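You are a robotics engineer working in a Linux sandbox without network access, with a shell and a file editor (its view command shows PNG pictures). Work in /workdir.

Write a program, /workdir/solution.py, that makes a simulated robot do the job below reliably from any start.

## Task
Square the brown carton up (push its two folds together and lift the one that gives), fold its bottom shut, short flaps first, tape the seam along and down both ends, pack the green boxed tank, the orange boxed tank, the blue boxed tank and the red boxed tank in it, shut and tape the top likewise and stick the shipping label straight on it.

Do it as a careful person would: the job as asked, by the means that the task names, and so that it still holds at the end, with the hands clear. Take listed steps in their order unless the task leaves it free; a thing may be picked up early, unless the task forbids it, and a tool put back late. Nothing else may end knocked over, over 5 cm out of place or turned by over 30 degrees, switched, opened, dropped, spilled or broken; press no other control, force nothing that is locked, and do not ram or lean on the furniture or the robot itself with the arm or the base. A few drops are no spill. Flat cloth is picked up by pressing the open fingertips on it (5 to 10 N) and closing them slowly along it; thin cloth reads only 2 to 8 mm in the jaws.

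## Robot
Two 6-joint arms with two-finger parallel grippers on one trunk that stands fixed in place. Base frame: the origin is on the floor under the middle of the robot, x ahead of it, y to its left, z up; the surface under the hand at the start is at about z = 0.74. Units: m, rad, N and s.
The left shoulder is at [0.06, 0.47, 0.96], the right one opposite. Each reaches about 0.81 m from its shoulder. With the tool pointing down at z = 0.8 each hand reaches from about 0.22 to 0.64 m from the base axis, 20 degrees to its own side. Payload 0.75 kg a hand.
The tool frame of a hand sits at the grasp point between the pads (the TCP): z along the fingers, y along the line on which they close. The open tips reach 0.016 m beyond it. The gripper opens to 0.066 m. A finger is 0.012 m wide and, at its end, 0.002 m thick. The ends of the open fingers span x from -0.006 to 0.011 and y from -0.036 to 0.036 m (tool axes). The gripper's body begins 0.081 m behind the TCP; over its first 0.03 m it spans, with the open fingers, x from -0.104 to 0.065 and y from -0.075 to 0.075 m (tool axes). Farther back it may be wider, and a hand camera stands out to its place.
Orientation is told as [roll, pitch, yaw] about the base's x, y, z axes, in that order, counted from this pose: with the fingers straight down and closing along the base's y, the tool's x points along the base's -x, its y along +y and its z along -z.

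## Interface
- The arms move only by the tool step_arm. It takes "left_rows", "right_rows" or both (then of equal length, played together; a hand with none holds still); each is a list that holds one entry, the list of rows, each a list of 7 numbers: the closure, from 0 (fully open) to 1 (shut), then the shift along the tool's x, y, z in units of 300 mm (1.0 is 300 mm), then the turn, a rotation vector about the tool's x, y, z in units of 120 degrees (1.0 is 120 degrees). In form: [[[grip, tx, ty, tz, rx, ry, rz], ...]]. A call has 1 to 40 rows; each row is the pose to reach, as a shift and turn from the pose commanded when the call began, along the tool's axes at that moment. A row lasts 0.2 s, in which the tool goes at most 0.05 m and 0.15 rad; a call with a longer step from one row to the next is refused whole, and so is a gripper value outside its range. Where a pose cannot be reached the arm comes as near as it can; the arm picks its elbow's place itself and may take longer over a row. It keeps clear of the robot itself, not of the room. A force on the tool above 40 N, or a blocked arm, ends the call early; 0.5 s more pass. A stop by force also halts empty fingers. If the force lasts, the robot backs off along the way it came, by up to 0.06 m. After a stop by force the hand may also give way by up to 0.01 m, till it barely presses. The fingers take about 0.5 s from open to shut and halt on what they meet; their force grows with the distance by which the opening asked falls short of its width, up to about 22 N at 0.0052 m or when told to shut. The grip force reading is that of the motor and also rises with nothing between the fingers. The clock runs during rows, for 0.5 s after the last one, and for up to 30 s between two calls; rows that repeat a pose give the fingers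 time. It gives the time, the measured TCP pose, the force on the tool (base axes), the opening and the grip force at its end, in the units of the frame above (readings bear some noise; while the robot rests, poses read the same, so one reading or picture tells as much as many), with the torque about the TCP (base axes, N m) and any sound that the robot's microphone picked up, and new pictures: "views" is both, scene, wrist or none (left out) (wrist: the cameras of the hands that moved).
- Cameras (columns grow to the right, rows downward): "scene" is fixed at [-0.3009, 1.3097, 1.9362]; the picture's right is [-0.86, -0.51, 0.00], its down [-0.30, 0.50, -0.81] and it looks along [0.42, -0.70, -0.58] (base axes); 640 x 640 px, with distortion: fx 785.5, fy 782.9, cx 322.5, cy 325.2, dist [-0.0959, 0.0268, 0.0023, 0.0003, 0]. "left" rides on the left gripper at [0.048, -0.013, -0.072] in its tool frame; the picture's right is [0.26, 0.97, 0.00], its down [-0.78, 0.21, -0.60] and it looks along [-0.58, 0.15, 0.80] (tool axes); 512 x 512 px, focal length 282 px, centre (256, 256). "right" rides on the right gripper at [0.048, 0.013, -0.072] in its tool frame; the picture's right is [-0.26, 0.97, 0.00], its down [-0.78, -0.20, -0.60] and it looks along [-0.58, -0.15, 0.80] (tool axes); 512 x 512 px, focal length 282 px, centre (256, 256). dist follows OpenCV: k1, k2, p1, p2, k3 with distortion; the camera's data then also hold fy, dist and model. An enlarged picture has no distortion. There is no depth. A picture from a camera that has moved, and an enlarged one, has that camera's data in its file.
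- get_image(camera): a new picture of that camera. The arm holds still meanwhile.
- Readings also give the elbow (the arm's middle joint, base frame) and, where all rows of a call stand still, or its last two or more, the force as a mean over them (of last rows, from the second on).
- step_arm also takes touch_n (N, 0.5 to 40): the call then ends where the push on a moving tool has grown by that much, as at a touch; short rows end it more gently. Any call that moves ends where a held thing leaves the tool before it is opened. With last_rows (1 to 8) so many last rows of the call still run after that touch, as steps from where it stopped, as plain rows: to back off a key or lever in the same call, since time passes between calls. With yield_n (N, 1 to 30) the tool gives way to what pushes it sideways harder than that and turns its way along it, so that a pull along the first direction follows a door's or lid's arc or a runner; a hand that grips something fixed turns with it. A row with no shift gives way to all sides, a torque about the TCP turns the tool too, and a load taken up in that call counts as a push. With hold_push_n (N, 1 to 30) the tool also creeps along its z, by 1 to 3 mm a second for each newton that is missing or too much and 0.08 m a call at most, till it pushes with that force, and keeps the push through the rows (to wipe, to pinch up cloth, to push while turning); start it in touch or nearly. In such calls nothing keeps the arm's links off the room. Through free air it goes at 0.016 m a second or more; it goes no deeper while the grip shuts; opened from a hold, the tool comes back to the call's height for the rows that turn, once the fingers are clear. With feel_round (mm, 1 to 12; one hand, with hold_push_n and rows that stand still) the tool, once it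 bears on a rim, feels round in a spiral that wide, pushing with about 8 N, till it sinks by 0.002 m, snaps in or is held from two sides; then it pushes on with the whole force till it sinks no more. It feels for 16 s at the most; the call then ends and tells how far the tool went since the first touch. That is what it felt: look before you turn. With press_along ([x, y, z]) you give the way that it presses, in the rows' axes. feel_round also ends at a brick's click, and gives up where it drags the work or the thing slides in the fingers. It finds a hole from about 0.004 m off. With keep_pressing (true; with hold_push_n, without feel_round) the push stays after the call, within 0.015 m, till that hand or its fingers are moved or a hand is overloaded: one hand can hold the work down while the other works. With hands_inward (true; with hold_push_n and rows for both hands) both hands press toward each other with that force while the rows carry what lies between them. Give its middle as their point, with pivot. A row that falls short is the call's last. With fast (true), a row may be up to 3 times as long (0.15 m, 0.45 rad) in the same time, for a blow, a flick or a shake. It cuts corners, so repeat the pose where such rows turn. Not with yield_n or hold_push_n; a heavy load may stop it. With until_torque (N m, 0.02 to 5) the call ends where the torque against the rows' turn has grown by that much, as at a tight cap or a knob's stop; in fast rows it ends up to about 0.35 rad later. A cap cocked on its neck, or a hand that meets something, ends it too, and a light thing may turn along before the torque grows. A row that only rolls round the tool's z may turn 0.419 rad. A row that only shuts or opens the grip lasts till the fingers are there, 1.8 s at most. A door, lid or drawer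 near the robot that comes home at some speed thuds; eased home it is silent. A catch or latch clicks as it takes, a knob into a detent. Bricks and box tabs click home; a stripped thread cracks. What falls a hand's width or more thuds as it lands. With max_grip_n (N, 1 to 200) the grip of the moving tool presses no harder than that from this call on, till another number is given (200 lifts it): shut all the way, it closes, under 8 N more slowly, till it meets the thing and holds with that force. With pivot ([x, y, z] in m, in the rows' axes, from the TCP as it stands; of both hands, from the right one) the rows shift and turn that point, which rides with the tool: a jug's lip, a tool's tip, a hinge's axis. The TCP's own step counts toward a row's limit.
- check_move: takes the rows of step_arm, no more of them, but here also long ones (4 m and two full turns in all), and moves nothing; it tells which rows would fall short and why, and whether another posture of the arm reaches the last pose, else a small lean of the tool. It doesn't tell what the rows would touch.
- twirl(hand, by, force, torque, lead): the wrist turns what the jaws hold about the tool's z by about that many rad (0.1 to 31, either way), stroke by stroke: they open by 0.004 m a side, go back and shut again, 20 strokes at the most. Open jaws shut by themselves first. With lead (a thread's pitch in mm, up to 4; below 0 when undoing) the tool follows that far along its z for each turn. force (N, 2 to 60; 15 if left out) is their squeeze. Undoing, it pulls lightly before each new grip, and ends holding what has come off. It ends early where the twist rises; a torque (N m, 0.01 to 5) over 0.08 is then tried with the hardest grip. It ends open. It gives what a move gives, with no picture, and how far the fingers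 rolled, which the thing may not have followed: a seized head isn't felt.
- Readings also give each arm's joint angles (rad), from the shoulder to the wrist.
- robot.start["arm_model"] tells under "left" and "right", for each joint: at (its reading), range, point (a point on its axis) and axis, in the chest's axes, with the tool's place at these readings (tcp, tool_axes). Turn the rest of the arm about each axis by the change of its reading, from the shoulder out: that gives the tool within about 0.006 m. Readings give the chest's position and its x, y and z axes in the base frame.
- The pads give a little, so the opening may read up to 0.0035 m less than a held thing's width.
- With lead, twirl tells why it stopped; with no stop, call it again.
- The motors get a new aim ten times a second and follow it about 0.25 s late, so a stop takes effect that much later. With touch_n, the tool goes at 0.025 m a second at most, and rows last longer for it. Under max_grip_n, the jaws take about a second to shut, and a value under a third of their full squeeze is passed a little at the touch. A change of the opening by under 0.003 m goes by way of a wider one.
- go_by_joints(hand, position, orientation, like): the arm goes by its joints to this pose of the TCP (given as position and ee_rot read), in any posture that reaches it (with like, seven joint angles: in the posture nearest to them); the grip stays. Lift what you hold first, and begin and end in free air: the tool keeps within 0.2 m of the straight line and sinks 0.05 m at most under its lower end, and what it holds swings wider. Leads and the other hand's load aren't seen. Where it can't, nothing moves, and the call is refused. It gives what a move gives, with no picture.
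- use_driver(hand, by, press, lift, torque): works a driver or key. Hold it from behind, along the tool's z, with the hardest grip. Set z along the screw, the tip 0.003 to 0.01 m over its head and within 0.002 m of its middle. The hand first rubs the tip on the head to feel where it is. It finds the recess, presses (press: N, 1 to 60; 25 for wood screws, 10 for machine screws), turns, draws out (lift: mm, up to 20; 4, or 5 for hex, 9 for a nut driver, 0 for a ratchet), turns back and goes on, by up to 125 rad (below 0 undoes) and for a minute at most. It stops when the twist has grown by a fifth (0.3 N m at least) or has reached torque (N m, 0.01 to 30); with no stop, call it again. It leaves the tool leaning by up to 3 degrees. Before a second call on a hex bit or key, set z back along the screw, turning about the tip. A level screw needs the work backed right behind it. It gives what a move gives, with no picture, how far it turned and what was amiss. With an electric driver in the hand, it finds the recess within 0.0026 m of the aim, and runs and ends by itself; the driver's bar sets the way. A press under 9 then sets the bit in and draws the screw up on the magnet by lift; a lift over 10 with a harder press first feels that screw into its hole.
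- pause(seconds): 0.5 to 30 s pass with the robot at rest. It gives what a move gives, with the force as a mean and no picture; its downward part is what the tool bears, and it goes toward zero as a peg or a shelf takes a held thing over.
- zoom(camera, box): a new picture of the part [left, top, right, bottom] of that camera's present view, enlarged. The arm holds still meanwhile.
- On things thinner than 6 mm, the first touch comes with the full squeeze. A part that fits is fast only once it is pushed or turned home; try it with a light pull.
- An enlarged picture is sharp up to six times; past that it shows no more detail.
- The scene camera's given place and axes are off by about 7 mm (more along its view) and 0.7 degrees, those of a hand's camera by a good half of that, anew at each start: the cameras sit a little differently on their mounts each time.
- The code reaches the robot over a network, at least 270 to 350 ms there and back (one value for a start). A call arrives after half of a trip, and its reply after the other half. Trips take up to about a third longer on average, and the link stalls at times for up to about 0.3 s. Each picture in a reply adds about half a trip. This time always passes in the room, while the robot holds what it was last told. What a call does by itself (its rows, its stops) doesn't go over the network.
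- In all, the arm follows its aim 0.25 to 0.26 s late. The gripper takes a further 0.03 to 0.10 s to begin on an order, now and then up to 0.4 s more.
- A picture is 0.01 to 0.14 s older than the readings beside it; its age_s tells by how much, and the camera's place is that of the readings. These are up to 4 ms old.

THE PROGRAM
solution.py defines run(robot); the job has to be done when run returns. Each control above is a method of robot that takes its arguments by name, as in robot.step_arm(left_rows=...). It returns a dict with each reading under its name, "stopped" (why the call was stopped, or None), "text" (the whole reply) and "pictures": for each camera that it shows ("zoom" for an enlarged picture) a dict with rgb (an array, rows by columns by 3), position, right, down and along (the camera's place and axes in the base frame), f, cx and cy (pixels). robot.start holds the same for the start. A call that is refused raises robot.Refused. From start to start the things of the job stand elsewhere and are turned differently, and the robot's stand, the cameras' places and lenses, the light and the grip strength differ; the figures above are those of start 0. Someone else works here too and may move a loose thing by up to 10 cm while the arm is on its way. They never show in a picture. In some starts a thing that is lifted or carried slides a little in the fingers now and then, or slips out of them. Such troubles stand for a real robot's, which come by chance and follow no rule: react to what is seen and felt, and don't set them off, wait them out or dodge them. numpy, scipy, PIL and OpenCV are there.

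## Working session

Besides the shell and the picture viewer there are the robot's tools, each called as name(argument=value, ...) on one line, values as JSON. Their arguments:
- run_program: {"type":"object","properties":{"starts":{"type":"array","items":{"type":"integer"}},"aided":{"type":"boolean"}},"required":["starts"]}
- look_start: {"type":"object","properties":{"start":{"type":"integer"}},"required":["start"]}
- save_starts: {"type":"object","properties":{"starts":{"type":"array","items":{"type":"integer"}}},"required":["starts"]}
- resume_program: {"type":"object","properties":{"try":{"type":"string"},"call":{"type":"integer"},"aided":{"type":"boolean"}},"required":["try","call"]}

Start 0 reads:
time: 0.0
left_position: [0.3272, 0.3304, 1.0739]
left_ee_rot: [0.009, 0.017, -0.002]
left_ft_force: [0.5, 0.2, -0.7]
left_wrist_torque: [-0.01, -0.02, -0.01]
left_width: 0.0659
left_grasp_force: 0.1
left_joint angles: [0.482, -0.176, 0.0, 1.721, 0.0, 1.618, 0.48]
left_elbow: [0.065, 0.4671, 1.2659]
right_position: [0.2875, 0.0017, 1.0557]
right_ee_rot: [-0.019, 0.01, 0.007]
right_ft_force: [0.1, -0.1, 0.8]
right_wrist_torque: [0.0, -0.02, 0.01]
right_width: 0.0659
right_grasp_force: 0.1
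right_joint angles: [1.121, 0.822, 0.0, 0.281, 0.002, 2.061, 1.114]
right_elbow: [0.1731, -0.2352, 1.1199]
chest position: [0.0, 0.0, 0.9599]
chest axes: [[1.0, 0.0, 0.0], [0.0, 1.0, 0.0], [0.0, 0.0, 1.0]]
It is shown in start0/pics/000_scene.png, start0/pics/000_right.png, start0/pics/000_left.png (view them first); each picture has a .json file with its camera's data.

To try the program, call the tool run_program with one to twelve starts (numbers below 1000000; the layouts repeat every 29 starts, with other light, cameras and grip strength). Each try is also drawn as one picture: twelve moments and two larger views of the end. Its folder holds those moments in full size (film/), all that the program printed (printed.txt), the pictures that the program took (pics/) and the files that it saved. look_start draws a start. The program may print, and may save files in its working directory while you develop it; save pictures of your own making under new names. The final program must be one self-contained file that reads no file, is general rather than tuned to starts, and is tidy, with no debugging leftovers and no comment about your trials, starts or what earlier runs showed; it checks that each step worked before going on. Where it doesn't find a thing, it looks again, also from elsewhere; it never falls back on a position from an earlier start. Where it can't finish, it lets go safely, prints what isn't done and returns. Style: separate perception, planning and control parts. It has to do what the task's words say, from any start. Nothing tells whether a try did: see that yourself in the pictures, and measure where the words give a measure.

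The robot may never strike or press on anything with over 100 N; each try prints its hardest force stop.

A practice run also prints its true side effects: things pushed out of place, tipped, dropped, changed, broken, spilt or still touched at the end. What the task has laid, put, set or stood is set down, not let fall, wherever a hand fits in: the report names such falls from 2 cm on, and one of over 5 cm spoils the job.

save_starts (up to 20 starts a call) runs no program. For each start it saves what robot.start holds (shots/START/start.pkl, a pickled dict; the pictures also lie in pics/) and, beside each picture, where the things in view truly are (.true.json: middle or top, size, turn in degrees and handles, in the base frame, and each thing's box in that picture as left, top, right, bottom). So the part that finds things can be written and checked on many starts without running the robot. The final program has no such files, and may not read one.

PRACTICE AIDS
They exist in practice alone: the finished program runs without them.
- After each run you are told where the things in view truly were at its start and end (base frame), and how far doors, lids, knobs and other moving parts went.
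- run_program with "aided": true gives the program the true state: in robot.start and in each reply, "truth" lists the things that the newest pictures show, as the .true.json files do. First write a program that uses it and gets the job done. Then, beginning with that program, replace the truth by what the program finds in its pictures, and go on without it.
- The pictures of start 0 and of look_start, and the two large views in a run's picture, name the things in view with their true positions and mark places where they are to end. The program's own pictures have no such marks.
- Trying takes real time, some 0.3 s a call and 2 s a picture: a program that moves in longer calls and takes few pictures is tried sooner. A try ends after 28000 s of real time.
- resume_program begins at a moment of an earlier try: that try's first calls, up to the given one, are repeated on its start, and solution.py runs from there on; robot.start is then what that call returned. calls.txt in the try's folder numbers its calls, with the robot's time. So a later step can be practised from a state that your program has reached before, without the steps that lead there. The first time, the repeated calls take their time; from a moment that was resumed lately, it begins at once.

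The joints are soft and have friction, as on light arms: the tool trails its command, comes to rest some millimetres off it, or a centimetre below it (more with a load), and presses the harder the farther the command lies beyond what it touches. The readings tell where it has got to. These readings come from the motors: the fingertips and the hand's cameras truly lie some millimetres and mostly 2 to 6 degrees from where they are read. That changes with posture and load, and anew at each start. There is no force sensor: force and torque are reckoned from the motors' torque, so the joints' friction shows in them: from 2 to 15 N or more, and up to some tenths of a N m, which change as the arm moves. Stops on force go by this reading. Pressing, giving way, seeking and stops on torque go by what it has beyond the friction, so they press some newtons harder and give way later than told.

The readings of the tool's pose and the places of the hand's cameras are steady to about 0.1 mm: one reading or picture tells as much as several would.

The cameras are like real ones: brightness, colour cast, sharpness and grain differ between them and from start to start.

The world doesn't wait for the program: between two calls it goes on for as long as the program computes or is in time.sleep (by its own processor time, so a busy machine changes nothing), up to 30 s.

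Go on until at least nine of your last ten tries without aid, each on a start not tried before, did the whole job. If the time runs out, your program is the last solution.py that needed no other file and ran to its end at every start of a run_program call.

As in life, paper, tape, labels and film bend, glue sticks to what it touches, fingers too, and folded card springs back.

```bash
cd /workdir; ls -laR . | head -50; cat start0/pics/*.json; nproc; free -g; python3 -V; pip list 2>/dev/null
```

```text
.:
total 16
drwxr-xr-x  4 agent agent 4096 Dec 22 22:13 .
drwxr-xr-x 22 root  root  4096 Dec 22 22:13 ..
drwxr-xr-x  2 agent agent 4096 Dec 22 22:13 pics
drwxr-xr-x  3 agent agent 4096 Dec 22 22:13 start0

./pics:
total 8
drwxr-xr-x 2 agent agent 4096 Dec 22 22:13 .
drwxr-xr-x 4 agent agent 4096 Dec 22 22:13 ..

./start0:
total 12
drwxr-xr-x 3 agent agent 4096 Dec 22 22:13 .
drwxr-xr-x 4 agent agent 4096 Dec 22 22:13 ..
drwxr-xr-x 2 agent agent 4096 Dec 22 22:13 pics

./start0/pics:
total 1276
drwxr-xr-x 2 agent agent   4096 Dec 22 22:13 .
drwxr-xr-x 3 agent agent   4096 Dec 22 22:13 ..
-rw-r--r-- 1 agent agent    196 Jan  1  1970 000_left.json
-rw-r--r-- 1 agent agent 428361 Jan  1  1970 000_left.png
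-rw-r--r-- 1 agent agent    199 Jan  1  1970 000_right.json
-rw-r--r-- 1 agent agent 342130 Jan  1  1970 000_right.png
-rw-r--r-- 1 agent agent    277 Jan  1  1970 000_scene.json
-rw-r--r-- 1 agent agent 508145 Jan  1  1970 000_scene.png
{"position": [0.2798, 0.3166, 1.1474], "right": [-0.253, 0.9674, 0.014], "down": [0.7874, 0.1975, 0.5839], "along": [0.5621, 0.1588, -0.8117], "f": 282.5, "cx": 256.0, "cy": 256.0, "age_s": 0.022}{"position": [0.2402, 0.0152, 1.1279], "right": [0.2502, 0.9679, -0.0223], "down": [0.7835, -0.1889, 0.592], "along": [0.5688, -0.1657, -0.8056], "f": 282.5, "cx": 256.0, "cy": 256.0, "age_s": 0.035}{"position": [-0.3009, 1.3097, 1.9362], "right": [-0.8591, -0.5118, 0.0], "down": [-0.2992, 0.5022, -0.8113], "along": [0.4152, -0.697, -0.5846], "f": 785.5, "cx": 322.5, "cy": 325.2, "fy": 782.9, "dist": [-0.0959, 0.0268, 0.0023, 0.0003, 0], "model": "radial", "age_s": 0.018}2
               total        used        free      shared  buff/cache   available
Mem:               3           0           3           0           0           3
Swap:              0           0           0
Python 3.13.15
```

View /workdir/start0/pics/000_scene.png

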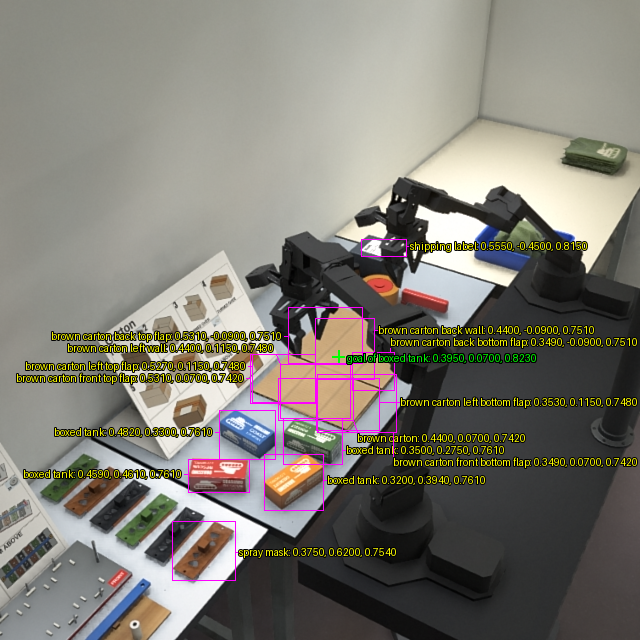

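View /workdir/start0/pics/000_right.png

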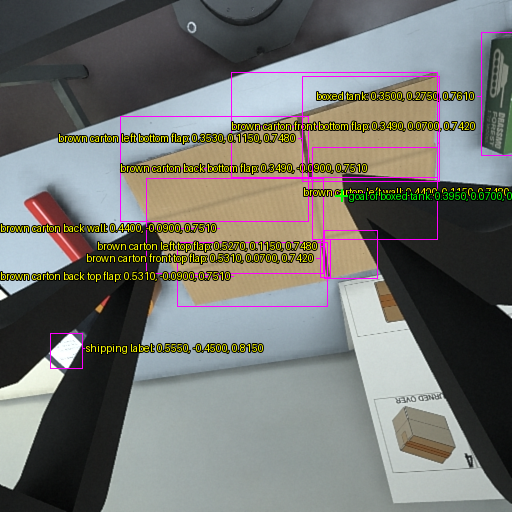

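View /workdir/start0/pics/000_left.png

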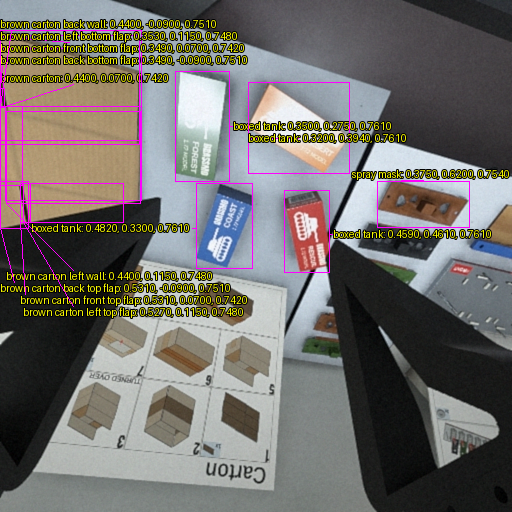

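save_starts(starts=[0,1,2,3,4,5,6,7,8,9])

```text
shots/0: start.pkl, pics/000_scene.true.json, pics/000_right.true.json, pics/000_left.true.json
shots/1: start.pkl, pics/000_scene.true.json, pics/000_right.true.json, pics/000_left.true.json
shots/2: start.pkl, pics/000_scene.true.json, pics/000_right.true.json, pics/000_left.true.json
shots/3: start.pkl, pics/000_scene.true.json, pics/000_right.true.json, pics/000_left.true.json
shots/4: start.pkl, pics/000_scene.true.json, pics/000_right.true.json, pics/000_left.true.json
shots/5: start.pkl, pics/000_scene.true.json, pics/000_right.true.json, pics/000_left.true.json
shots/6: start.pkl, pics/000_scene.true.json, pics/000_right.true.json, pics/000_left.true.json
shots/7: start.pkl, pics/000_scene.true.json, pics/000_right.true.json, pics/000_left.true.json
shots/8: start.pkl, pics/000_scene.true.json, pics/000_right.true.json, pics/000_left.true.json
shots/9: start.pkl, pics/000_scene.true.json, pics/000_right.true.json, pics/000_left.true.json
```

look_start(start=1)

```text
time: 0.0
left_position: [0.4207, 0.2427, 1.0097]
left_ee_rot: [0.012, 0.016, -0.004]
left_ft_force: [-1.5, 0.2, -0.3]
left_wrist_torque: [-0.03, 0.0, -0.02]
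left_width: 0.0659
left_grasp_force: 0.1
left_joint angles: [0.564, 0.25, 0.0, 1.41, -0.002, 1.503, 0.56]
left_elbow: [0.1709, 0.4, 1.2362]
right_position: [0.3453, -0.0666, 0.9724]
right_ee_rot: [-0.021, 0.012, 0.005]
right_ft_force: [0.3, 0.3, -0.3]
right_wrist_torque: [0.02, 0.0, -0.01]
right_width: 0.0659
right_grasp_force: 0.0
right_joint angles: [0.956, 0.513, 0.0, 1.124, -0.002, 1.529, 0.949]
right_elbow: [0.175, -0.3069, 1.1919]
chest position: [-0.0, 0.0001, 0.9598]
chest axes: [[1.0, 0.0, 0.0], [0.0, 1.0, 0.0], [0.0, 0.0, 1.0]]
pictures: runs/002_start1/pics/000_scene.png, runs/002_start1/pics/000_right.png, runs/002_start1/pics/000_left.png
```

```bash
cd /workdir; cat shots/0/pics/000_scene.true.json; echo; python3 -c "
import pickle
s=pickle.load(open('shots/0/start.pkl','rb'))
for k,v in s.items():
    if k=='pictures':
        for c,p in v.items(): print(c,{a:(b if a!='rgb' else b.shape) for a,b in p.items()})
    else: print(k,repr(v))
"; python3 -c "
import numpy,scipy,cv2,PIL; print(numpy.__version__,scipy.__version__,cv2.__version__,PIL.__version__)"; python3 -c "import matplotlib"; python3 -c "import mujoco"; ls -R shots/0 runs
```

```text
{"time_s": 0.0, "things": [{"name": "brown carton", "centre": [0.44, 0.07, 0.742], "size": [0.25, 0.101, 0.004], "yaw": -90.0, "tilt": 0, "foot_top_z": [0.74, 0.743], "box": [278, 378, 353, 420]}, {"name": "boxed tank", "centre": [0.35, 0.275, 0.761], "size": [0.115, 0.052, 0.042], "yaw": 3.0, "tilt": 0, "foot_top_z": [0.74, 0.782], "box": [283, 418, 342, 464]}, {"name": "brown carton inside", "top": [0.395, 0.07, 0.823], "size": [0.238, 0.148], "yaw": -90.0}, {"name": "boxed tank", "centre": [0.32, 0.394, 0.761], "size": [0.115, 0.052, 0.042], "yaw": 75.0, "tilt": 0, "foot_top_z": [0.74, 0.782], "box": [264, 454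, 323, 510]}, {"name": "boxed tank", "centre": [0.482, 0.33, 0.761], "size": [0.115, 0.052, 0.042], "yaw": 173.0, "tilt": 0, "foot_top_z": [0.74, 0.782], "box": [219, 410, 275, 459]}, {"name": "boxed tank", "centre": [0.459, 0.461, 0.761], "size": [0.115, 0.052, 0.042], "yaw": 29.0, "tilt": 0, "foot_top_z": [0.74, 0.782], "box": [188, 459, 249, 492]}, {"name": "shipping label", "centre": [0.555, -0.45, 0.815], "size": [0.076, 0.114, 0.0], "yaw": -90.0, "tilt": 0, "foot_top_z": [0.814, 0.816], "box": [361, 239, 406, 256]}, {"name": "brown carton back bottom flap", "centre": [0.349, -0.09, 0.751], "handles": [[0.316, -0.131, 0.751]], "moves": "turns", "axis": [0.0, -1.0, 0.0], "pivot": [0.389, -0.09, 0.751], "now": 0.0, "shut_open": [90.0, 0.0], "box": [352, 352, 394, 390]}, {"name": "brown carton front bottom flap", "centre": [0.349, 0.07, 0.742], "handles": [[0.316, 0.111, 0.742]], "moves": "turns", "axis": [0.0, 1.0, 0.0], "pivot": [0.389, 0.07, 0.742], "now": 0.0, "shut_open": [90.0, 0.0], "box": [317, 374, 396, 432]}, {"name": "brown carton left bottom flap", "centre": [0.353, 0.115, 0.748], "handles": [[0.32, 0.089, 0.749]], "moves": "turns", "axis": [0.0, -1.0, 0.03], "pivot": [0.393, 0.115, 0.748], "now": 0.0, "shut_open": [90.0, 0.0], "box": [316, 378, 379, 430]}, {"name": "brown carton back wall", "centre": [0.44, -0.09, 0.751], "moves": "turns", "axis": [-1.0, 0.0, 0.0], "pivot": [0.44, -0.215, 0.749], "now": 178.0, "shut_open": [90.0, 0.0], "box": [315, 318, 374, 379]}, {"name": "brown carton left wall", "centre": [0.44, 0.115, 0.748], "moves": "turns", "axis": [-1.0, 0.0, 0.0], "pivot": [0.44, 0.035, 0.749], "now": 2.0, "shut_open": [90.0, 0.0], "box": [280, 364, 350, 418]}, {"name": "brown carton back top flap", "centre": [0.531, -0.09, 0.751], "handles": [[0.564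, -0.09, 0.751]], "moves": "turns", "axis": [0.0, 1.0, 0.0], "pivot": [0.491, -0.09, 0.751], "now": 0.0, "shut_open": [90.0, 0.0], "box": [288, 307, 362, 363]}, {"name": "brown carton front top flap", "centre": [0.531, 0.07, 0.742], "handles": [[0.564, 0.07, 0.742]], "moves": "turns", "axis": [0.0, -1.0, 0.0], "pivot": [0.491, 0.07, 0.742], "now": 0.0, "shut_open": [90.0, 0.0], "box": [250, 354, 315, 403]}, {"name": "brown carton left top flap", "centre": [0.527, 0.115, 0.748], "handles": [[0.56, 0.115, 0.748]], "moves": "turns", "axis": [0.0, 1.0, -0.03], "pivot": [0.487, 0.115, 0.748], "now": 0.0, "shut_open": [90.0, 0.0], "box": [252, 354, 315, 402]}, {"name": "spray mask", "centre": [0.375, 0.62, 0.754], "size": [0.13, 0.047, 0.028], "yaw": -89.0, "tilt": 0, "foot_top_z": [0.74, 0.768], "box": [172, 521, 235, 580]}]}
stopped None
text 'time: 0.0\nleft_position: [0.3272, 0.3304, 1.0739]\nleft_ee_rot: [0.009, 0.017, -0.002]\nleft_ft_force: [0.5, 0.2, -0.7]\nleft_wrist_torque: [-0.01, -0.02, -0.01]\nleft_width: 0.0659\nleft_grasp_force: 0.1\nleft_joint angles: [0.482, -0.176, 0.0, 1.721, 0.0, 1.618, 0.48]\nleft_elbow: [0.065, 0.4671, 1.2659]\nright_position: [0.2875, 0.0017, 1.0557]\nright_ee_rot: [-0.019, 0.01, 0.007]\nright_ft_force: [0.1, -0.1, 0.8]\nright_wrist_torque: [0.0, -0.02, 0.01]\nright_width: 0.0659\nright_grasp_force: 0.1\nright_joint angles: [1.121, 0.822, 0.0, 0.281, 0.002, 2.061, 1.114]\nright_elbow: [0.1731, -0.2352, 1.1199]\nchest position: [0.0, 0.0, 0.9599]\nchest axes: [[1.0, 0.0, 0.0], [0.0, 1.0, 0.0], [0.0, 0.0, 1.0]]'
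time 0.0
left_position [0.3272, 0.3304, 1.0739]
left_ee_rot [0.009, 0.017, -0.002]
left_ft_force [0.5, 0.2, -0.7]
left_wrist_torque [-0.01, -0.02, -0.01]
left_width 0.0659
left_grasp_force 0.1
left_joint angles [0.482, -0.176, 0.0, 1.721, 0.0, 1.618, 0.48]
left_elbow [0.065, 0.4671, 1.2659]
right_position [0.2875, 0.0017, 1.0557]
right_ee_rot [-0.019, 0.01, 0.007]
right_ft_force [0.1, -0.1, 0.8]
right_wrist_torque [0.0, -0.02, 0.01]
right_width 0.0659
right_grasp_force 0.1
right_joint angles [1.121, 0.822, 0.0, 0.281, 0.002, 2.061, 1.114]
right_elbow [0.1731, -0.2352, 1.1199]
chest position [0.0, 0.0, 0.9599]
chest axes [[1.0, 0.0, 0.0], [0.0, 1.0, 0.0], [0.0, 0.0, 1.0]]
scene {'position': array([-0.3009,  1.3097,  1.9362]), 'right': array([-0.8591, -0.5118,  0.    ]), 'down': array([-0.2992,  0.5022, -0.8113]), 'along': array([ 0.4152, -0.697 , -0.5846]), 'f': 785.5, 'cx': 322.5, 'cy': 325.2, 'fy': 782.9, 'dist': array([-0.0959,  0.0268,  0.0023,  0.0003,  0.    ]), 'model': 'radial', 'age_s': 0.018, 'rgb': (640, 640, 3)}
right {'position': array([0.2402, 0.0152, 1.1279]), 'right': array([ 0.2502,  0.9679, -0.0223]), 'down': array([ 0.7835, -0.1889,  0.592 ]), 'along': array([ 0.5688, -0.1657, -0.8056]), 'f': 282.5, 'cx': 256.0, 'cy': 256.0, 'age_s': 0.035, 'rgb': (512, 512, 3)}
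left {'position': array([0.2798, 0.3166, 1.1474]), 'right': array([-0.253 ,  0.9674,  0.014 ]), 'down': array([0.7874, 0.1975, 0.5839]), 'along': array([ 0.5621,  0.1588, -0.8117]), 'f': 282.5, 'cx': 256.0, 'cy': 256.0, 'age_s': 0.022, 'rgb': (512, 512, 3)}
arm_model {'left': {'at': [0.48136, -0.17698, 0.0, 1.72177, 0.00017, 1.61792, 0.47962], 'range': [[-3.05433, 3.05433], [-1.81514, 1.22173], [0.0, 0.0], [0.03491, 3.10669], [-3.05433, 3.05433], [-1.8326, 2.19911], [-3.05433, 3.05433]], 'point': [[0.06, 0.47, -0.048], [0.06, 0.47, 0.0], [0.06, 0.47, 0.0], [0.0652, 0.4673, 0.3058], [0.2424, 0.3747, 0.311], [0.331, 0.3285, 0.3136], [0.329, 0.3295, 0.2089]], 'axis': [[0.0, 0.0, -1.0], [0.463, 0.8864, 0.0], [0.0, 0.0, 0.0], [0.463, 0.8864, 0.0], [-0.8861, 0.4628, -0.026], [0.463, 0.8864, -0.0002], [0.0189, -0.0096, 0.9998]], 'slides': [False, False, False, False, False, False, False], 'tcp': [0.3273, 0.3304, 0.1139], 'tool_axes': [[-0.9998, 0.0009, 0.0181], [0.0011, 1.0, 0.0096], [-0.0181, 0.0096, -0.9998]]}, 'right': {'at': [1.12085, 0.82275, 0.0, 0.28135, 0.00157, 2.06054, 1.11335], 'range': [[-3.05433, 3.05433], [-1.81514, 1.22173], [0.0, 0.0], [0.03491, 3.10669], [-3.05433, 3.05433], [-1.8326, 2.19911], [-3.05433, 3.05433]], 'point': [[0.06, -0.47, -0.0481], [0.06, -0.47, 0.0], [0.06, -0.47, 0.0], [0.1733, -0.2355, 0.1604], [0.2509, -0.0747, 0.2504], [0.2898, 0.0057, 0.2954], [0.2886, 0.0036, 0.1907]], 'axis': [[0.0, 0.0, 1.0], [-0.9005, 0.4349, 0.0], [0.0, 0.0, 0.0], [-0.9005, 0.4349, 0.0], [0.3884, 0.8042, 0.45], [-0.9008, 0.4343, 0.0014], [-0.0113, -0.0201, -0.9997]], 'slides': [False, False, False, False, False, False, False], 'tcp': [0.2876, 0.0017, 0.0957], 'tool_axes': [[-0.9999, -0.0074, 0.0106], [-0.0076, 0.9998, -0.02], [-0.0105, -0.0201, -0.9997]]}}
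2.3.5 1.16.1 4.12.0 12.3.0
runs:
002_start1

runs/002_start1:
pics

runs/002_start1/pics:
000_left.json
000_left.png
000_right.json
000_right.png
000_scene.json
000_scene.png

shots/0:
pics
start.pkl

shots/0/pics:
000_left.json
000_left.png
000_left.true.json
000_right.json
000_right.png
000_right.true.json
000_scene.json
000_scene.png
000_scene.true.jsonTraceback (most recent call last):
  File "<string>", line 1, in <module>
    import matplotlib
ModuleNotFoundError: No module named 'matplotlib'
```

View /workdir/runs/002_start1/pics/000_scene.png

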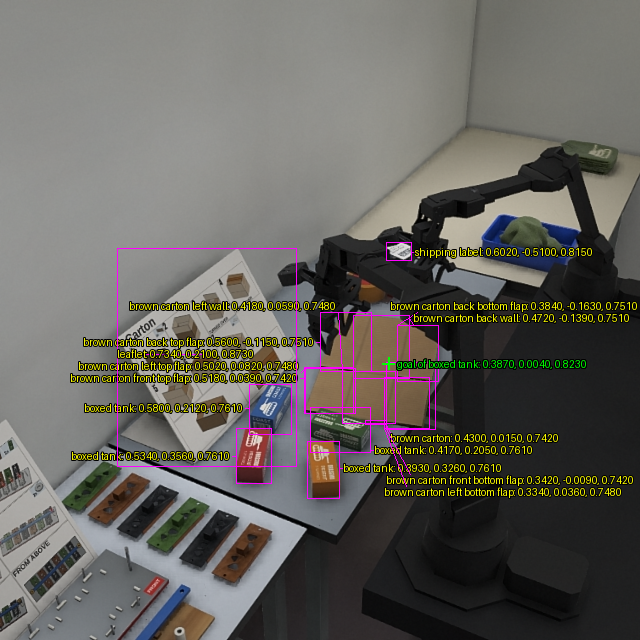

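```bash
cd /workdir; cat > show_truth.py <<'E'
import json,glob,sys,pickle
for s in sys.argv[1:]:
    seen={}
    for f in glob.glob(f'shots/{s}/pics/*.true.json'):
        for t in json.load(open(f))['things']:
            k=(t['name'],tuple(t.get('centre',t.get('top',[]))))
            seen[k]=t
    st=pickle.load(open(f'shots/{s}/start.pkl','rb'))
    print('== start',s,st['left_position'],st['right_position'],st['pictures']['scene']['position'])
    for k,t in sorted(seen.items()):
        if 'flap' in k[0] or 'wall' in k[0]: continue
        print('  ',{a:b for a,b in t.items() if a!='box'})
E
python3 show_truth.py 0 1 2 3 4 5 6 7 8 9
cat > solution.py <<'E'
import numpy as np
def run(robot):
    robot.go_by_joints(hand='left',position=[0.25,0.6,1.05],orientation=[0,0,0])
    robot.go_by_joints(hand='right',position=[0.42,-0.36,0.98],orientation=[0,0,0])
    r=robot.get_image(camera='right')
    print(r.get('truth'))
    robot.go_by_joints(hand='right',position=[0.25,-0.6,1.05],orientation=[0,0,0])
    r=robot.get_image(camera='scene')
    print(r.get('truth'))
    robot.zoom(camera='scene',box=[330,210,470,350])
    robot.zoom(camera='scene',box=[70,240,290,460])
    robot.go_by_joints(hand='left',position=[0.5,0.25,1.05],orientation=[0,-0.5,0])
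    r=robot.get_image(camera='left')
    print(r.get('truth'))
    print(r['text'])
    robot.zoom(camera='left',box=[60,60,360,360])
E
```

```text
== start 0 [0.3272, 0.3304, 1.0739] [0.2875, 0.0017, 1.0557] [-0.3009  1.3097  1.9362]
   {'name': 'boxed tank', 'centre': [0.32, 0.394, 0.761], 'size': [0.115, 0.052, 0.042], 'yaw': 75.0, 'tilt': 0, 'foot_top_z': [0.74, 0.782]}
   {'name': 'boxed tank', 'centre': [0.35, 0.275, 0.761], 'size': [0.115, 0.052, 0.042], 'yaw': 3.0, 'tilt': 0, 'foot_top_z': [0.74, 0.782]}
   {'name': 'boxed tank', 'centre': [0.459, 0.461, 0.761], 'size': [0.115, 0.052, 0.042], 'yaw': 29.0, 'tilt': 0, 'foot_top_z': [0.74, 0.782]}
   {'name': 'boxed tank', 'centre': [0.482, 0.33, 0.761], 'size': [0.115, 0.052, 0.042], 'yaw': 173.0, 'tilt': 0, 'foot_top_z': [0.74, 0.782]}
   {'name': 'brown carton', 'centre': [0.44, 0.07, 0.742], 'size': [0.25, 0.101, 0.004], 'yaw': -90.0, 'tilt': 0, 'foot_top_z': [0.74, 0.743]}
   {'name': 'brown carton inside', 'top': [0.395, 0.07, 0.823], 'size': [0.238, 0.148], 'yaw': -90.0}
   {'name': 'shipping label', 'centre': [0.555, -0.45, 0.815], 'size': [0.076, 0.114, 0.0], 'yaw': -90.0, 'tilt': 0, 'foot_top_z': [0.814, 0.816]}
   {'name': 'spray mask', 'centre': [0.375, 0.62, 0.754], 'size': [0.13, 0.047, 0.028], 'yaw': -89.0, 'tilt': 0, 'foot_top_z': [0.74, 0.768]}
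== start 1 [0.4207, 0.2427, 1.0097] [0.3453, -0.0666, 0.9724] [-0.1322  1.3267  1.8386]
   {'name': 'boxed tank', 'centre': [0.393, 0.326, 0.761], 'size': [0.115, 0.052, 0.042], 'yaw': 123.0, 'tilt': 0, 'foot_top_z': [0.74, 0.782]}
   {'name': 'boxed tank', 'centre': [0.417, 0.205, 0.761], 'size': [0.115, 0.052, 0.042], 'yaw': 3.0, 'tilt': 0, 'foot_top_z': [0.74, 0.782]}
   {'name': 'boxed tank', 'centre': [0.534, 0.356, 0.761], 'size': [0.115, 0.052, 0.042], 'yaw': 113.0, 'tilt': 0, 'foot_top_z': [0.74, 0.782]}
   {'name': 'boxed tank', 'centre': [0.58, 0.212, 0.761], 'size': [0.115, 0.052, 0.042], 'yaw': -79.0, 'tilt': 0, 'foot_top_z': [0.74, 0.782]}
   {'name': 'brown carton', 'centre': [0.43, 0.015, 0.742], 'size': [0.25, 0.101, 0.004], 'yaw': -75.0, 'tilt': 0, 'foot_top_z': [0.74, 0.743]}
   {'name': 'brown carton inside', 'top': [0.387, 0.004, 0.823], 'size': [0.238, 0.148], 'yaw': -75.0}
   {'name': 'leaflet', 'centre': [0.734, 0.21, 0.873], 'size': [0.42, 0.193, 0.265], 'yaw': -90.0, 'tilt': 0, 'foot_top_z': [0.74, 1.005]}
   {'name': 'shipping label', 'centre': [0.602, -0.51, 0.815], 'size': [0.076, 0.114, 0.0], 'yaw': -105.0, 'tilt': 0, 'foot_top_z': [0.814, 0.816]}
== start 2 [0.3446, 0.3071, 1.0752] [0.2852, -0.0412, 1.0415] [0.1235 0.5065 1.7323]
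   {'name': 'boxed tank', 'centre': [0.369, 0.257, 0.761], 'size': [0.115, 0.052, 0.042], 'yaw': -93.0, 'tilt': 0, 'foot_top_z': [0.74, 0.782]}
   {'name': 'boxed tank', 'centre': [0.403, 0.398, 0.761], 'size': [0.115, 0.052, 0.042], 'yaw': -126.0, 'tilt': 0, 'foot_top_z': [0.74, 0.782]}
   {'name': 'boxed tank', 'centre': [0.48, 0.229, 0.761], 'size': [0.115, 0.052, 0.042], 'yaw': -20.0, 'tilt': 0, 'foot_top_z': [0.74, 0.782]}
   {'name': 'boxed tank', 'centre': [0.527, 0.382, 0.761], 'size': [0.115, 0.052, 0.042], 'yaw': 98.0, 'tilt': 0, 'foot_top_z': [0.74, 0.782]}
   {'name': 'brown carton', 'centre': [0.462, 0.034, 0.742], 'size': [0.25, 0.101, 0.004], 'yaw': -101.0, 'tilt': 0, 'foot_top_z': [0.74, 0.743]}
   {'name': 'brown carton inside', 'top': [0.419, 0.043, 0.823], 'size': [0.238, 0.148], 'yaw': -101.0}
   {'name': 'shipping label', 'centre': [0.596, -0.482, 0.815], 'size': [0.076, 0.114, 0.0], 'yaw': -89.0, 'tilt': 0, 'foot_top_z': [0.814, 0.816]}
== start 3 [0.4108, 0.3688, 0.9911] [0.2861, -0.0252, 0.9462] [-0.1974 -0.8857  2.3186]
   {'name': 'boxed tank', 'centre': [0.392, 0.397, 0.761], 'size': [0.115, 0.052, 0.042], 'yaw': -83.0, 'tilt': 0, 'foot_top_z': [0.74, 0.782]}
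   {'name': 'boxed tank', 'centre': [0.407, 0.259, 0.761], 'size': [0.115, 0.052, 0.042], 'yaw': 3.0, 'tilt': 0, 'foot_top_z': [0.74, 0.782]}
   {'name': 'boxed tank', 'centre': [0.502, 0.407, 0.761], 'size': [0.115, 0.052, 0.042], 'yaw': -58.0, 'tilt': 0, 'foot_top_z': [0.74, 0.782]}
   {'name': 'boxed tank', 'centre': [0.561, 0.28, 0.761], 'size': [0.115, 0.052, 0.042], 'yaw': 2.0, 'tilt': 0, 'foot_top_z': [0.74, 0.782]}
   {'name': 'brown carton', 'centre': [0.441, 0.073, 0.742], 'size': [0.25, 0.101, 0.004], 'yaw': -78.0, 'tilt': 0, 'foot_top_z': [0.74, 0.743]}
   {'name': 'shipping label', 'centre': [0.721, -0.443, 0.815], 'size': [0.076, 0.114, 0.0], 'yaw': -100.0, 'tilt': 0, 'foot_top_z': [0.814, 0.816]}
   {'name': 'spray mask', 'centre': [0.425, 0.62, 0.754], 'size': [0.13, 0.047, 0.028], 'yaw': -89.0, 'tilt': 0, 'foot_top_z': [0.74, 0.768]}
   {'name': 'spray mask', 'centre': [0.495, 0.62, 0.754], 'size': [0.13, 0.047, 0.028], 'yaw': -88.0, 'tilt': 0, 'foot_top_z': [0.74, 0.768]}
== start 4 [0.3759, 0.1809, 0.9853] [0.3435, -0.0788, 1.0182] [-0.3429 -1.2005  2.0812]
   {'name': 'boxed tank', 'centre': [0.368, 0.331, 0.761], 'size': [0.115, 0.052, 0.042], 'yaw': 84.0, 'tilt': 0, 'foot_top_z': [0.74, 0.782]}
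   {'name': 'boxed tank', 'centre': [0.437, 0.182, 0.761], 'size': [0.115, 0.052, 0.042], 'yaw': -2.0, 'tilt': 0, 'foot_top_z': [0.74, 0.782]}
   {'name': 'boxed tank', 'centre': [0.482, 0.366, 0.761], 'size': [0.115, 0.052, 0.042], 'yaw': 4.0, 'tilt': 0, 'foot_top_z': [0.74, 0.782]}
   {'name': 'boxed tank', 'centre': [0.547, 0.27, 0.761], 'size': [0.115, 0.052, 0.042], 'yaw': 2.0, 'tilt': 0, 'foot_top_z': [0.74, 0.782]}
   {'name': 'brown carton', 'centre': [0.49, -0.03, 0.742], 'size': [0.25, 0.101, 0.004], 'yaw': -90.0, 'tilt': 0, 'foot_top_z': [0.74, 0.743]}
   {'name': 'brown carton inside', 'top': [0.445, -0.03, 0.823], 'size': [0.238, 0.148], 'yaw': -90.0}
   {'name': 'shipping label', 'centre': [0.605, -0.55, 0.815], 'size': [0.076, 0.114, 0.0], 'yaw': -90.0, 'tilt': 0, 'foot_top_z': [0.814, 0.816]}
== start 5 [0.3447, 0.3028, 1.0143] [0.286, -0.034, 1.0489] [0.2227 0.7621 1.5154]
   {'name': 'boxed tank', 'centre': [0.354, 0.436, 0.761], 'size': [0.115, 0.052, 0.042], 'yaw': 13.0, 'tilt': 0, 'foot_top_z': [0.74, 0.782]}
   {'name': 'boxed tank', 'centre': [0.36, 0.294, 0.761], 'size': [0.115, 0.052, 0.042], 'yaw': -15.0, 'tilt': 0, 'foot_top_z': [0.74, 0.782]}
   {'name': 'boxed tank', 'centre': [0.491, 0.422, 0.761], 'size': [0.115, 0.052, 0.042], 'yaw': 113.0, 'tilt': 0, 'foot_top_z': [0.74, 0.782]}
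   {'name': 'boxed tank', 'centre': [0.508, 0.273, 0.761], 'size': [0.115, 0.052, 0.042], 'yaw': -9.0, 'tilt': 0, 'foot_top_z': [0.74, 0.782]}
   {'name': 'brown carton', 'centre': [0.362, 0.092, 0.742], 'size': [0.25, 0.101, 0.004], 'yaw': -88.0, 'tilt': 0, 'foot_top_z': [0.74, 0.743]}
   {'name': 'brown carton inside', 'top': [0.317, 0.09, 0.823], 'size': [0.238, 0.148], 'yaw': -88.0}
   {'name': 'leaflet', 'centre': [0.684, 0.26, 0.873], 'size': [0.42, 0.193, 0.265], 'yaw': -90.0, 'tilt': 0, 'foot_top_z': [0.74, 1.005]}
   {'name': 'shipping label', 'centre': [0.473, -0.457, 0.815], 'size': [0.076, 0.114, 0.0], 'yaw': -103.0, 'tilt': 0, 'foot_top_z': [0.814, 0.816]}
== start 6 [0.4241, 0.4287, 1.0555] [0.2858, -0.0334, 1.0536] [-0.5033  1.2589  1.7564]
   {'name': 'boxed tank', 'centre': [0.374, 0.346, 0.761], 'size': [0.115, 0.052, 0.042], 'yaw': -15.0, 'tilt': 0, 'foot_top_z': [0.74, 0.782]}
   {'name': 'boxed tank', 'centre': [0.493, 0.45, 0.761], 'size': [0.115, 0.052, 0.042], 'yaw': -168.0, 'tilt': 0, 'foot_top_z': [0.74, 0.782]}
   {'name': 'boxed tank', 'centre': [0.52, 0.259, 0.761], 'size': [0.115, 0.052, 0.042], 'yaw': -34.0, 'tilt': 0, 'foot_top_z': [0.74, 0.782]}
   {'name': 'boxed tank', 'centre': [0.547, 0.37, 0.761], 'size': [0.115, 0.052, 0.042], 'yaw': 2.0, 'tilt': 0, 'foot_top_z': [0.74, 0.782]}
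   {'name': 'brown carton', 'centre': [0.49, 0.07, 0.742], 'size': [0.25, 0.101, 0.004], 'yaw': -90.0, 'tilt': 0, 'foot_top_z': [0.74, 0.743]}
   {'name': 'brown carton inside', 'top': [0.445, 0.07, 0.823], 'size': [0.238, 0.148], 'yaw': -90.0}
   {'name': 'shipping label', 'centre': [0.605, -0.45, 0.815], 'size': [0.076, 0.114, 0.0], 'yaw': -90.0, 'tilt': 0, 'foot_top_z': [0.814, 0.816]}
   {'name': 'spray mask', 'centre': [0.425, 0.62, 0.754], 'size': [0.13, 0.047, 0.028], 'yaw': -89.0, 'tilt': 0, 'foot_top_z': [0.74, 0.768]}
   {'name': 'spray mask', 'centre': [0.495, 0.62, 0.754], 'size': [0.13, 0.047, 0.028], 'yaw': -88.0, 'tilt': 0, 'foot_top_z': [0.74, 0.768]}
   {'name': 'spray mask', 'centre': [0.565, 0.62, 0.754], 'size': [0.13, 0.047, 0.028], 'yaw': -92.0, 'tilt': 0, 'foot_top_z': [0.74, 0.768]}
== start 7 [0.3119, 0.3261, 1.0574] [0.3493, -0.0385, 1.0138] [-0.1624  1.0444  1.6361]
   {'name': 'boxed tank', 'centre': [0.305, 0.422, 0.761], 'size': [0.115, 0.052, 0.042], 'yaw': 118.0, 'tilt': 0, 'foot_top_z': [0.74, 0.782]}
   {'name': 'boxed tank', 'centre': [0.35, 0.275, 0.761], 'size': [0.115, 0.052, 0.042], 'yaw': 3.0, 'tilt': 0, 'foot_top_z': [0.74, 0.782]}
   {'name': 'boxed tank', 'centre': [0.497, 0.275, 0.761], 'size': [0.115, 0.052, 0.042], 'yaw': -3.0, 'tilt': 0, 'foot_top_z': [0.74, 0.782]}
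   {'name': 'boxed tank', 'centre': [0.497, 0.37, 0.761], 'size': [0.115, 0.052, 0.042], 'yaw': 2.0, 'tilt': 0, 'foot_top_z': [0.74, 0.782]}
   {'name': 'brown carton', 'centre': [0.44, 0.07, 0.742], 'size': [0.25, 0.101, 0.004], 'yaw': -90.0, 'tilt': 0, 'foot_top_z': [0.74, 0.743]}
   {'name': 'brown carton inside', 'top': [0.395, 0.07, 0.823], 'size': [0.238, 0.148], 'yaw': -90.0}
   {'name': 'red tape gun', 'centre': [0.459, -0.316, 0.769], 'size': [0.307, 0.125, 0.058], 'yaw': 2.0, 'tilt': 0, 'foot_top_z': [0.74, 0.798], 'handles': [[0.366, -0.336, 0.769]]}
   {'name': 'shipping label', 'centre': [0.555, -0.45, 0.815], 'size': [0.076, 0.114, 0.0], 'yaw': -90.0, 'tilt': 0, 'foot_top_z': [0.814, 0.816]}
== start 8 [0.4242, 0.2622, 1.0016] [0.3369, -0.1035, 1.0225] [0.1466 0.7797 1.4142]
   {'name': 'boxed tank', 'centre': [0.407, 0.37, 0.761], 'size': [0.115, 0.052, 0.042], 'yaw': 93.0, 'tilt': 0, 'foot_top_z': [0.74, 0.782]}
   {'name': 'boxed tank', 'centre': [0.431, 0.225, 0.761], 'size': [0.115, 0.052, 0.042], 'yaw': 111.0, 'tilt': 0, 'foot_top_z': [0.74, 0.782]}
   {'name': 'boxed tank', 'centre': [0.511, 0.363, 0.761], 'size': [0.115, 0.052, 0.042], 'yaw': -92.0, 'tilt': 0, 'foot_top_z': [0.74, 0.782]}
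   {'name': 'boxed tank', 'centre': [0.564, 0.234, 0.761], 'size': [0.115, 0.052, 0.042], 'yaw': 20.0, 'tilt': 0, 'foot_top_z': [0.74, 0.782]}
   {'name': 'brown carton', 'centre': [0.447, 0.01, 0.742], 'size': [0.25, 0.101, 0.004], 'yaw': -87.0, 'tilt': 0, 'foot_top_z': [0.74, 0.743]}
   {'name': 'brown carton inside', 'top': [0.402, 0.007, 0.823], 'size': [0.238, 0.148], 'yaw': -87.0}
   {'name': 'shipping label', 'centre': [0.677, -0.507, 0.815], 'size': [0.076, 0.114, 0.0], 'yaw': -104.0, 'tilt': 0, 'foot_top_z': [0.814, 0.816]}
   {'name': 'spray mask', 'centre': [0.475, 0.57, 0.754], 'size': [0.13, 0.047, 0.028], 'yaw': -89.0, 'tilt': 0, 'foot_top_z': [0.74, 0.768]}
== start 9 [0.4281, 0.3672, 1.0725] [0.2875, -0.009, 1.0382] [0.1735 0.7939 1.506 ]
   {'name': 'boxed tank', 'centre': [0.35, 0.275, 0.761], 'size': [0.115, 0.052, 0.042], 'yaw': 3.0, 'tilt': 0, 'foot_top_z': [0.74, 0.782]}
   {'name': 'boxed tank', 'centre': [0.35, 0.37, 0.761], 'size': [0.115, 0.052, 0.042], 'yaw': -2.0, 'tilt': 0, 'foot_top_z': [0.74, 0.782]}
   {'name': 'boxed tank', 'centre': [0.494, 0.432, 0.761], 'size': [0.115, 0.052, 0.042], 'yaw': 137.0, 'tilt': 0, 'foot_top_z': [0.74, 0.782]}
   {'name': 'boxed tank', 'centre': [0.497, 0.275, 0.761], 'size': [0.115, 0.052, 0.042], 'yaw': -3.0, 'tilt': 0, 'foot_top_z': [0.74, 0.782]}
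   {'name': 'brown carton', 'centre': [0.44, 0.07, 0.742], 'size': [0.25, 0.101, 0.004], 'yaw': -90.0, 'tilt': 0, 'foot_top_z': [0.74, 0.743]}
   {'name': 'brown carton inside', 'top': [0.395, 0.07, 0.823], 'size': [0.238, 0.148], 'yaw': -90.0}
   {'name': 'leaflet', 'centre': [0.684, 0.26, 0.873], 'size': [0.42, 0.193, 0.265], 'yaw': -90.0, 'tilt': 0, 'foot_top_z': [0.74, 1.005]}
   {'name': 'shipping label', 'centre': [0.555, -0.45, 0.815], 'size': [0.076, 0.114, 0.0], 'yaw': -90.0, 'tilt': 0, 'foot_top_z': [0.814, 0.816]}
```

run_program(starts=[0], aided=true)

```text
start 0: the program ran to its end; ended at 12 s after 10 calls; force stops 0; side effects: none; picture: runs/003_start0/film.png
truly, at the start (base frame, m): brown carton middle [0.44, 0.07, 0.742], turned -90.0 degrees; boxed tank middle [0.35, 0.275, 0.761], turned 3.0 degrees; brown carton inside top [0.395, 0.07, 0.823], turned -90.0 degrees; boxed tank middle [0.32, 0.394, 0.761], turned 75.0 degrees; boxed tank middle [0.482, 0.33, 0.761], turned 173.0 degrees; boxed tank middle [0.459, 0.461, 0.761], turned 29.0 degrees; shipping label middle [0.555, -0.45, 0.815], turned -90.0 degrees; brown carton back bottom flap middle [0.349, -0.09, 0.751], turned to 0.0 degrees (shut 90.0, open 0.0); brown carton front bottom flap middle [0.349, 0.07, 0.742], turned to 0.0 degrees (shut 90.0, open 0.0); brown carton left bottom flap middle [0.353, 0.115, 0.748], turned to 0.0 degrees (shut 90.0, open 0.0); brown carton back wall middle [0.44, -0.09, 0.751], turned to 178.0 degrees (shut 90.0, open 0.0); brown carton left wall middle [0.44, 0.115, 0.748], turned to 2.0 degrees (shut 90.0, open 0.0); brown carton back top flap middle [0.531, -0.09, 0.751], turned to 0.0 degrees (shut 90.0, open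 0.0); brown carton front top flap middle [0.531, 0.07, 0.742], turned to 0.0 degrees (shut 90.0, open 0.0); brown carton left top flap middle [0.527, 0.115, 0.748], turned to 0.0 degrees (shut 90.0, open 0.0); spray mask middle [0.375, 0.62, 0.754], turned -89.0 degrees
truly, at the end (base frame, m): brown carton middle [0.44, 0.07, 0.742], turned -90.0 degrees; boxed tank middle [0.35, 0.275, 0.761], turned 3.0 degrees; brown carton inside top [0.395, 0.07, 0.823], turned -90.0 degrees; boxed tank middle [0.32, 0.394, 0.761], turned 75.0 degrees; boxed tank middle [0.482, 0.33, 0.761], turned 173.0 degrees; boxed tank middle [0.459, 0.461, 0.761], turned 29.0 degrees; shipping label middle [0.555, -0.45, 0.815], turned -90.0 degrees; leaflet middle [0.684, 0.26, 0.873], turned -90.0 degrees; green t-shirt middle [0.251, -0.755, 0.778], its own corners (two of the hem, then the upper outer ends) [[0.281, -0.777, 0.745], [0.223, -0.767, 0.745], [0.156, -0.786, 0.745], [0.301, -0.711, 0.745]], the middle of its top edge [0.216, -0.75, 0.804], 18% lying open; brown carton left top flap middle [0.527, 0.115, 0.748], turned to 0.0 degrees (shut 90.0, open 0.0); brown carton left wall middle [0.44, 0.115, 0.748], turned to 2.0 degrees (shut 90.0, open 0.0); shirt basket middle [0.24, -0.76, 0.77], turned 0.0 degrees; brown carton front top flap middle [0.531, 0.07, 0.742], turned to 0.0 degrees (shut 90.0, open 0.0); brown carton left bottom flap middle [0.353, 0.115, 0.748], turned to 0.0 degrees (shut 90.0, open 0.0); brown carton front bottom flap middle [0.349, 0.07, 0.742], turned to 0.0 degrees (shut 90.0, open 0.0)
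truly, parts that move: brown carton back bottom flap turns from 90 (shut) to 0 (open) degrees: 0 at the start, 0 to 0 on the way, 0 at the end; brown carton front bottom flap turns from 90 (shut) to 0 (open) degrees: 0 at the start, 0 to 0 on the way, 0 at the end; brown carton left bottom flap turns from 90 (shut) to 0 (open) degrees: 0 at the start, 0 to 0 on the way, 0 at the end; brown carton back wall turns from 90 (shut) to 0 (open) degrees: 178 at the start, 178 to 178 on the way, 178 at the end; brown carton left wall turns from 90 (shut) to 0 (open) degrees: 2 at the start, 2 to 2 on the way, 2 at the end; brown carton back top flap turns from 90 (shut) to 0 (open) degrees: 0 at the start, 0 to 0 on the way, 0 at the end; brown carton front top flap turns from 90 (shut) to 0 (open) degrees: 0 at the start, 0 to 0 on the way, 0 at the end; brown carton left top flap turns from 90 (shut) to 0 (open) degrees: 0 at the start, 0 to 0 on the way, 0 at the end
7, 0.742], 'size': [0.25, 0.101, 0.004], 'yaw': -90.0, 'tilt': 0, 'foot_top_z': [0.74, 0.743]}, {'name': 'boxed tank', 'centre': [0.35, 0.275, 0.761], 'size': [0.115, 0.052, 0.042], 'yaw': 3.0, 'tilt': 0, 'foot_top_z': [0.74, 0.782]}, {'name': 'boxed tank', 'centre': [0.32, 0.394, 0.761], 'size': [0.115, 0.052, 0.042], 'yaw': 75.0, 'tilt': 0, 'foot_top_z': [0.74, 0.782]}, {'name': 'boxed tank', 'centre': [0.482, 0.33, 0.761], 'size': [0.115, 0.052, 0.042], 'yaw': 173.0, 'tilt': 0, 'foot_top_z': [0.74, 0.782]}, {'name': 'boxed tank', 'centre': [0.459, 0.461, 0.761], 'size': [0.115, 0.052, 0.042], 'yaw': 29.0, 'tilt': 0, 'foot_top_z': [0.74, 0.782]}, {'name': 'shipping label', 'centre': [0.555, -0.45, 0.815], 'size': [0.076, 0.114, 0.0], 'yaw': -90.0, 'tilt': 0, 'foot_top_z': [0.814, 0.816]}, {'name': 'leaflet', 'centre':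 [0.684, 0.26, 0.873], 'size': [0.42, 0.193, 0.265], 'yaw': -90.0, 'tilt': 0, 'foot_top_z': [0.74, 1.005]}, {'name': 'green t-shirt', 'centre': [0.251, -0.755, 0.778], 'corners': [[0.137, -0.78, 0.75], [0.255, -0.855, 0.746], [0.342, -0.78, 0.762], [0.276, -0.664, 0.796]], 'top_z': 0.858, 'own_corners': [[0.281, -0.777, 0.745], [0.223, -0.767, 0.745], [0.156, -0.786, 0.745], [0.301, -0.711, 0.745]], 'lies_open': 0.18, 'neck': [0.216, -0.75, 0.804]}, {'name': 'brown carton left top flap', 'centre': [0.527, 0.115, 0.748], 'handles': [[0.56, 0.115, 0.748]], 'moves': 'turns', 'axis': [0.0, 1.0, -0.03], 'pivot': [0.487, 0.115, 0.748], 'now': 0.0, 'shut_open': [90.0, 0.0]}, {'name': 'brown carton left wall', 'centre': [0.44, 0.115, 0.748], 'moves': 'turns', 'axis': [-1.0, 0.0, 0.0], 'pivot': [0.44, 0.035, 0.749], 'now': 2.0, 'shut_open': [90.0, 0.0]}, {'name': 'shirt basket', 'centre': [0.24, -0.76, 0.77], 'size': [0.25, 0.2, 0.06], 'yaw': 0.0, 'tilt': 0, 'foot_top_z': [0.74, 0.8]}, {'name': 'brown carton front top flap', 'centre': [0.531, 0.07, 0.742], 'handles': [[0.564, 0.07, 0.742]], 'moves': 'turns', 'axis': [0.0, -1.0, 0.0], 'pivot': [0.491, 0.07, 0.742], 'now': 0.0, 'shut_open': [90.0, 0.0]}, {'name': 'brown carton left bottom flap', 'centre': [0.353, 0.115, 0.748], 'handles': [[0.32, 0.089, 0.749]], 'moves': 'turns', 'axis': [0.0, -1.0, 0.03], 'pivot': [0.393, 0.115, 0.748], 'now': 0.0, 'shut_open': [90.0, 0.0]}, {'name': 'brown carton front bottom flap', 'centre': [0.349, 0.07, 0.742], 'handles': [[0.316, 0.111, 0.742]], 'moves': 'turns', 'axis': [0.0, 1.0, 0.0], 'pivot': [0.389, 0.07, 0.742], 'now': 0.0, 'shut_open': [90.0, 0.0]}]
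taken
```

```bash
cd /workdir; ls -R runs/003_start0; cat runs/003_start0/calls.txt; grep -o "{'name': '[^']*\(tape\|label\|stand\|disp\)[^}]*}" runs/003_start0/printed.txt; tail -c 600 runs/003_start0/printed.txt
```

```text
runs/003_start0:
calls.txt
film
film.png
pics
printed.txt
solution.py

runs/003_start0/film:
00_0s.png
01_0s.png
02_5s.png
03_5s.png
04_5s.png
05_5s.png
06_8s.png
07_8s.png
08_8s.png
09_8s.png
10_12s.png
11_12s.png

runs/003_start0/pics:
000_left.json
000_left.png
000_right.json
000_right.png
000_scene.json
000_scene.png
003_right.json
003_right.png
006_scene.json
006_scene.png
007_zoom.json
007_zoom.png
008_zoom.json
008_zoom.png
010_left.json
010_left.png
011_zoom.json
011_zoom.png
1 2.2 s go_by_joints
2 4.8 s go_by_joints
3 5.1 s get_image
4 7.3 s go_by_joints
5 7.7 s get_image
6 8.1 s zoom
7 8.7 s zoom
8 11.1 s go_by_joints
9 11.4 s get_image
10 11.9 s zoom
{'name': 'shipping label', 'centre': [0.555, -0.45, 0.815], 'size': [0.076, 0.114, 0.0], 'yaw': -90.0, 'tilt': 0, 'foot_top_z': [0.814, 0.816]}
{'name': 'red tape gun', 'centre': [0.459, -0.316, 0.769], 'size': [0.307, 0.125, 0.058], 'yaw': 2.0, 'tilt': 0, 'foot_top_z': [0.74, 0.798], 'handles': [[0.366, -0.337, 0.769]]}
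{'name': 'label feeder', 'centre': [0.581, -0.45, 0.777], 'size': [0.12, 0.118, 0.075], 'yaw': -90.0, 'tilt': 0, 'foot_top_z': [0.74, 0.815]}
{'name': 'shipping label', 'centre': [0.555, -0.45, 0.815], 'size': [0.076, 0.114, 0.0], 'yaw': -90.0, 'tilt': 0, 'foot_top_z': [0.814, 0.816]}
{'name': 'shipping label', 'centre': [0.555, -0.45, 0.815], 'size': [0.076, 0.114, 0.0], 'yaw': -90.0, 'tilt': 0, 'foot_top_z': [0.814, 0.816]}
les': [[0.564, 0.07, 0.742]], 'moves': 'turns', 'axis': [0.0, -1.0, 0.0], 'pivot': [0.491, 0.07, 0.742], 'now': 0.0, 'shut_open': [90.0, 0.0]}, {'name': 'brown carton left bottom flap', 'centre': [0.353, 0.115, 0.748], 'handles': [[0.32, 0.089, 0.749]], 'moves': 'turns', 'axis': [0.0, -1.0, 0.03], 'pivot': [0.393, 0.115, 0.748], 'now': 0.0, 'shut_open': [90.0, 0.0]}, {'name': 'brown carton front bottom flap', 'centre': [0.349, 0.07, 0.742], 'handles': [[0.316, 0.111, 0.742]], 'moves': 'turns', 'axis': [0.0, 1.0, 0.0], 'pivot': [0.389, 0.07, 0.742], 'now': 0.0, 'shut_open': [90.0, 0.0]}]
taken
```

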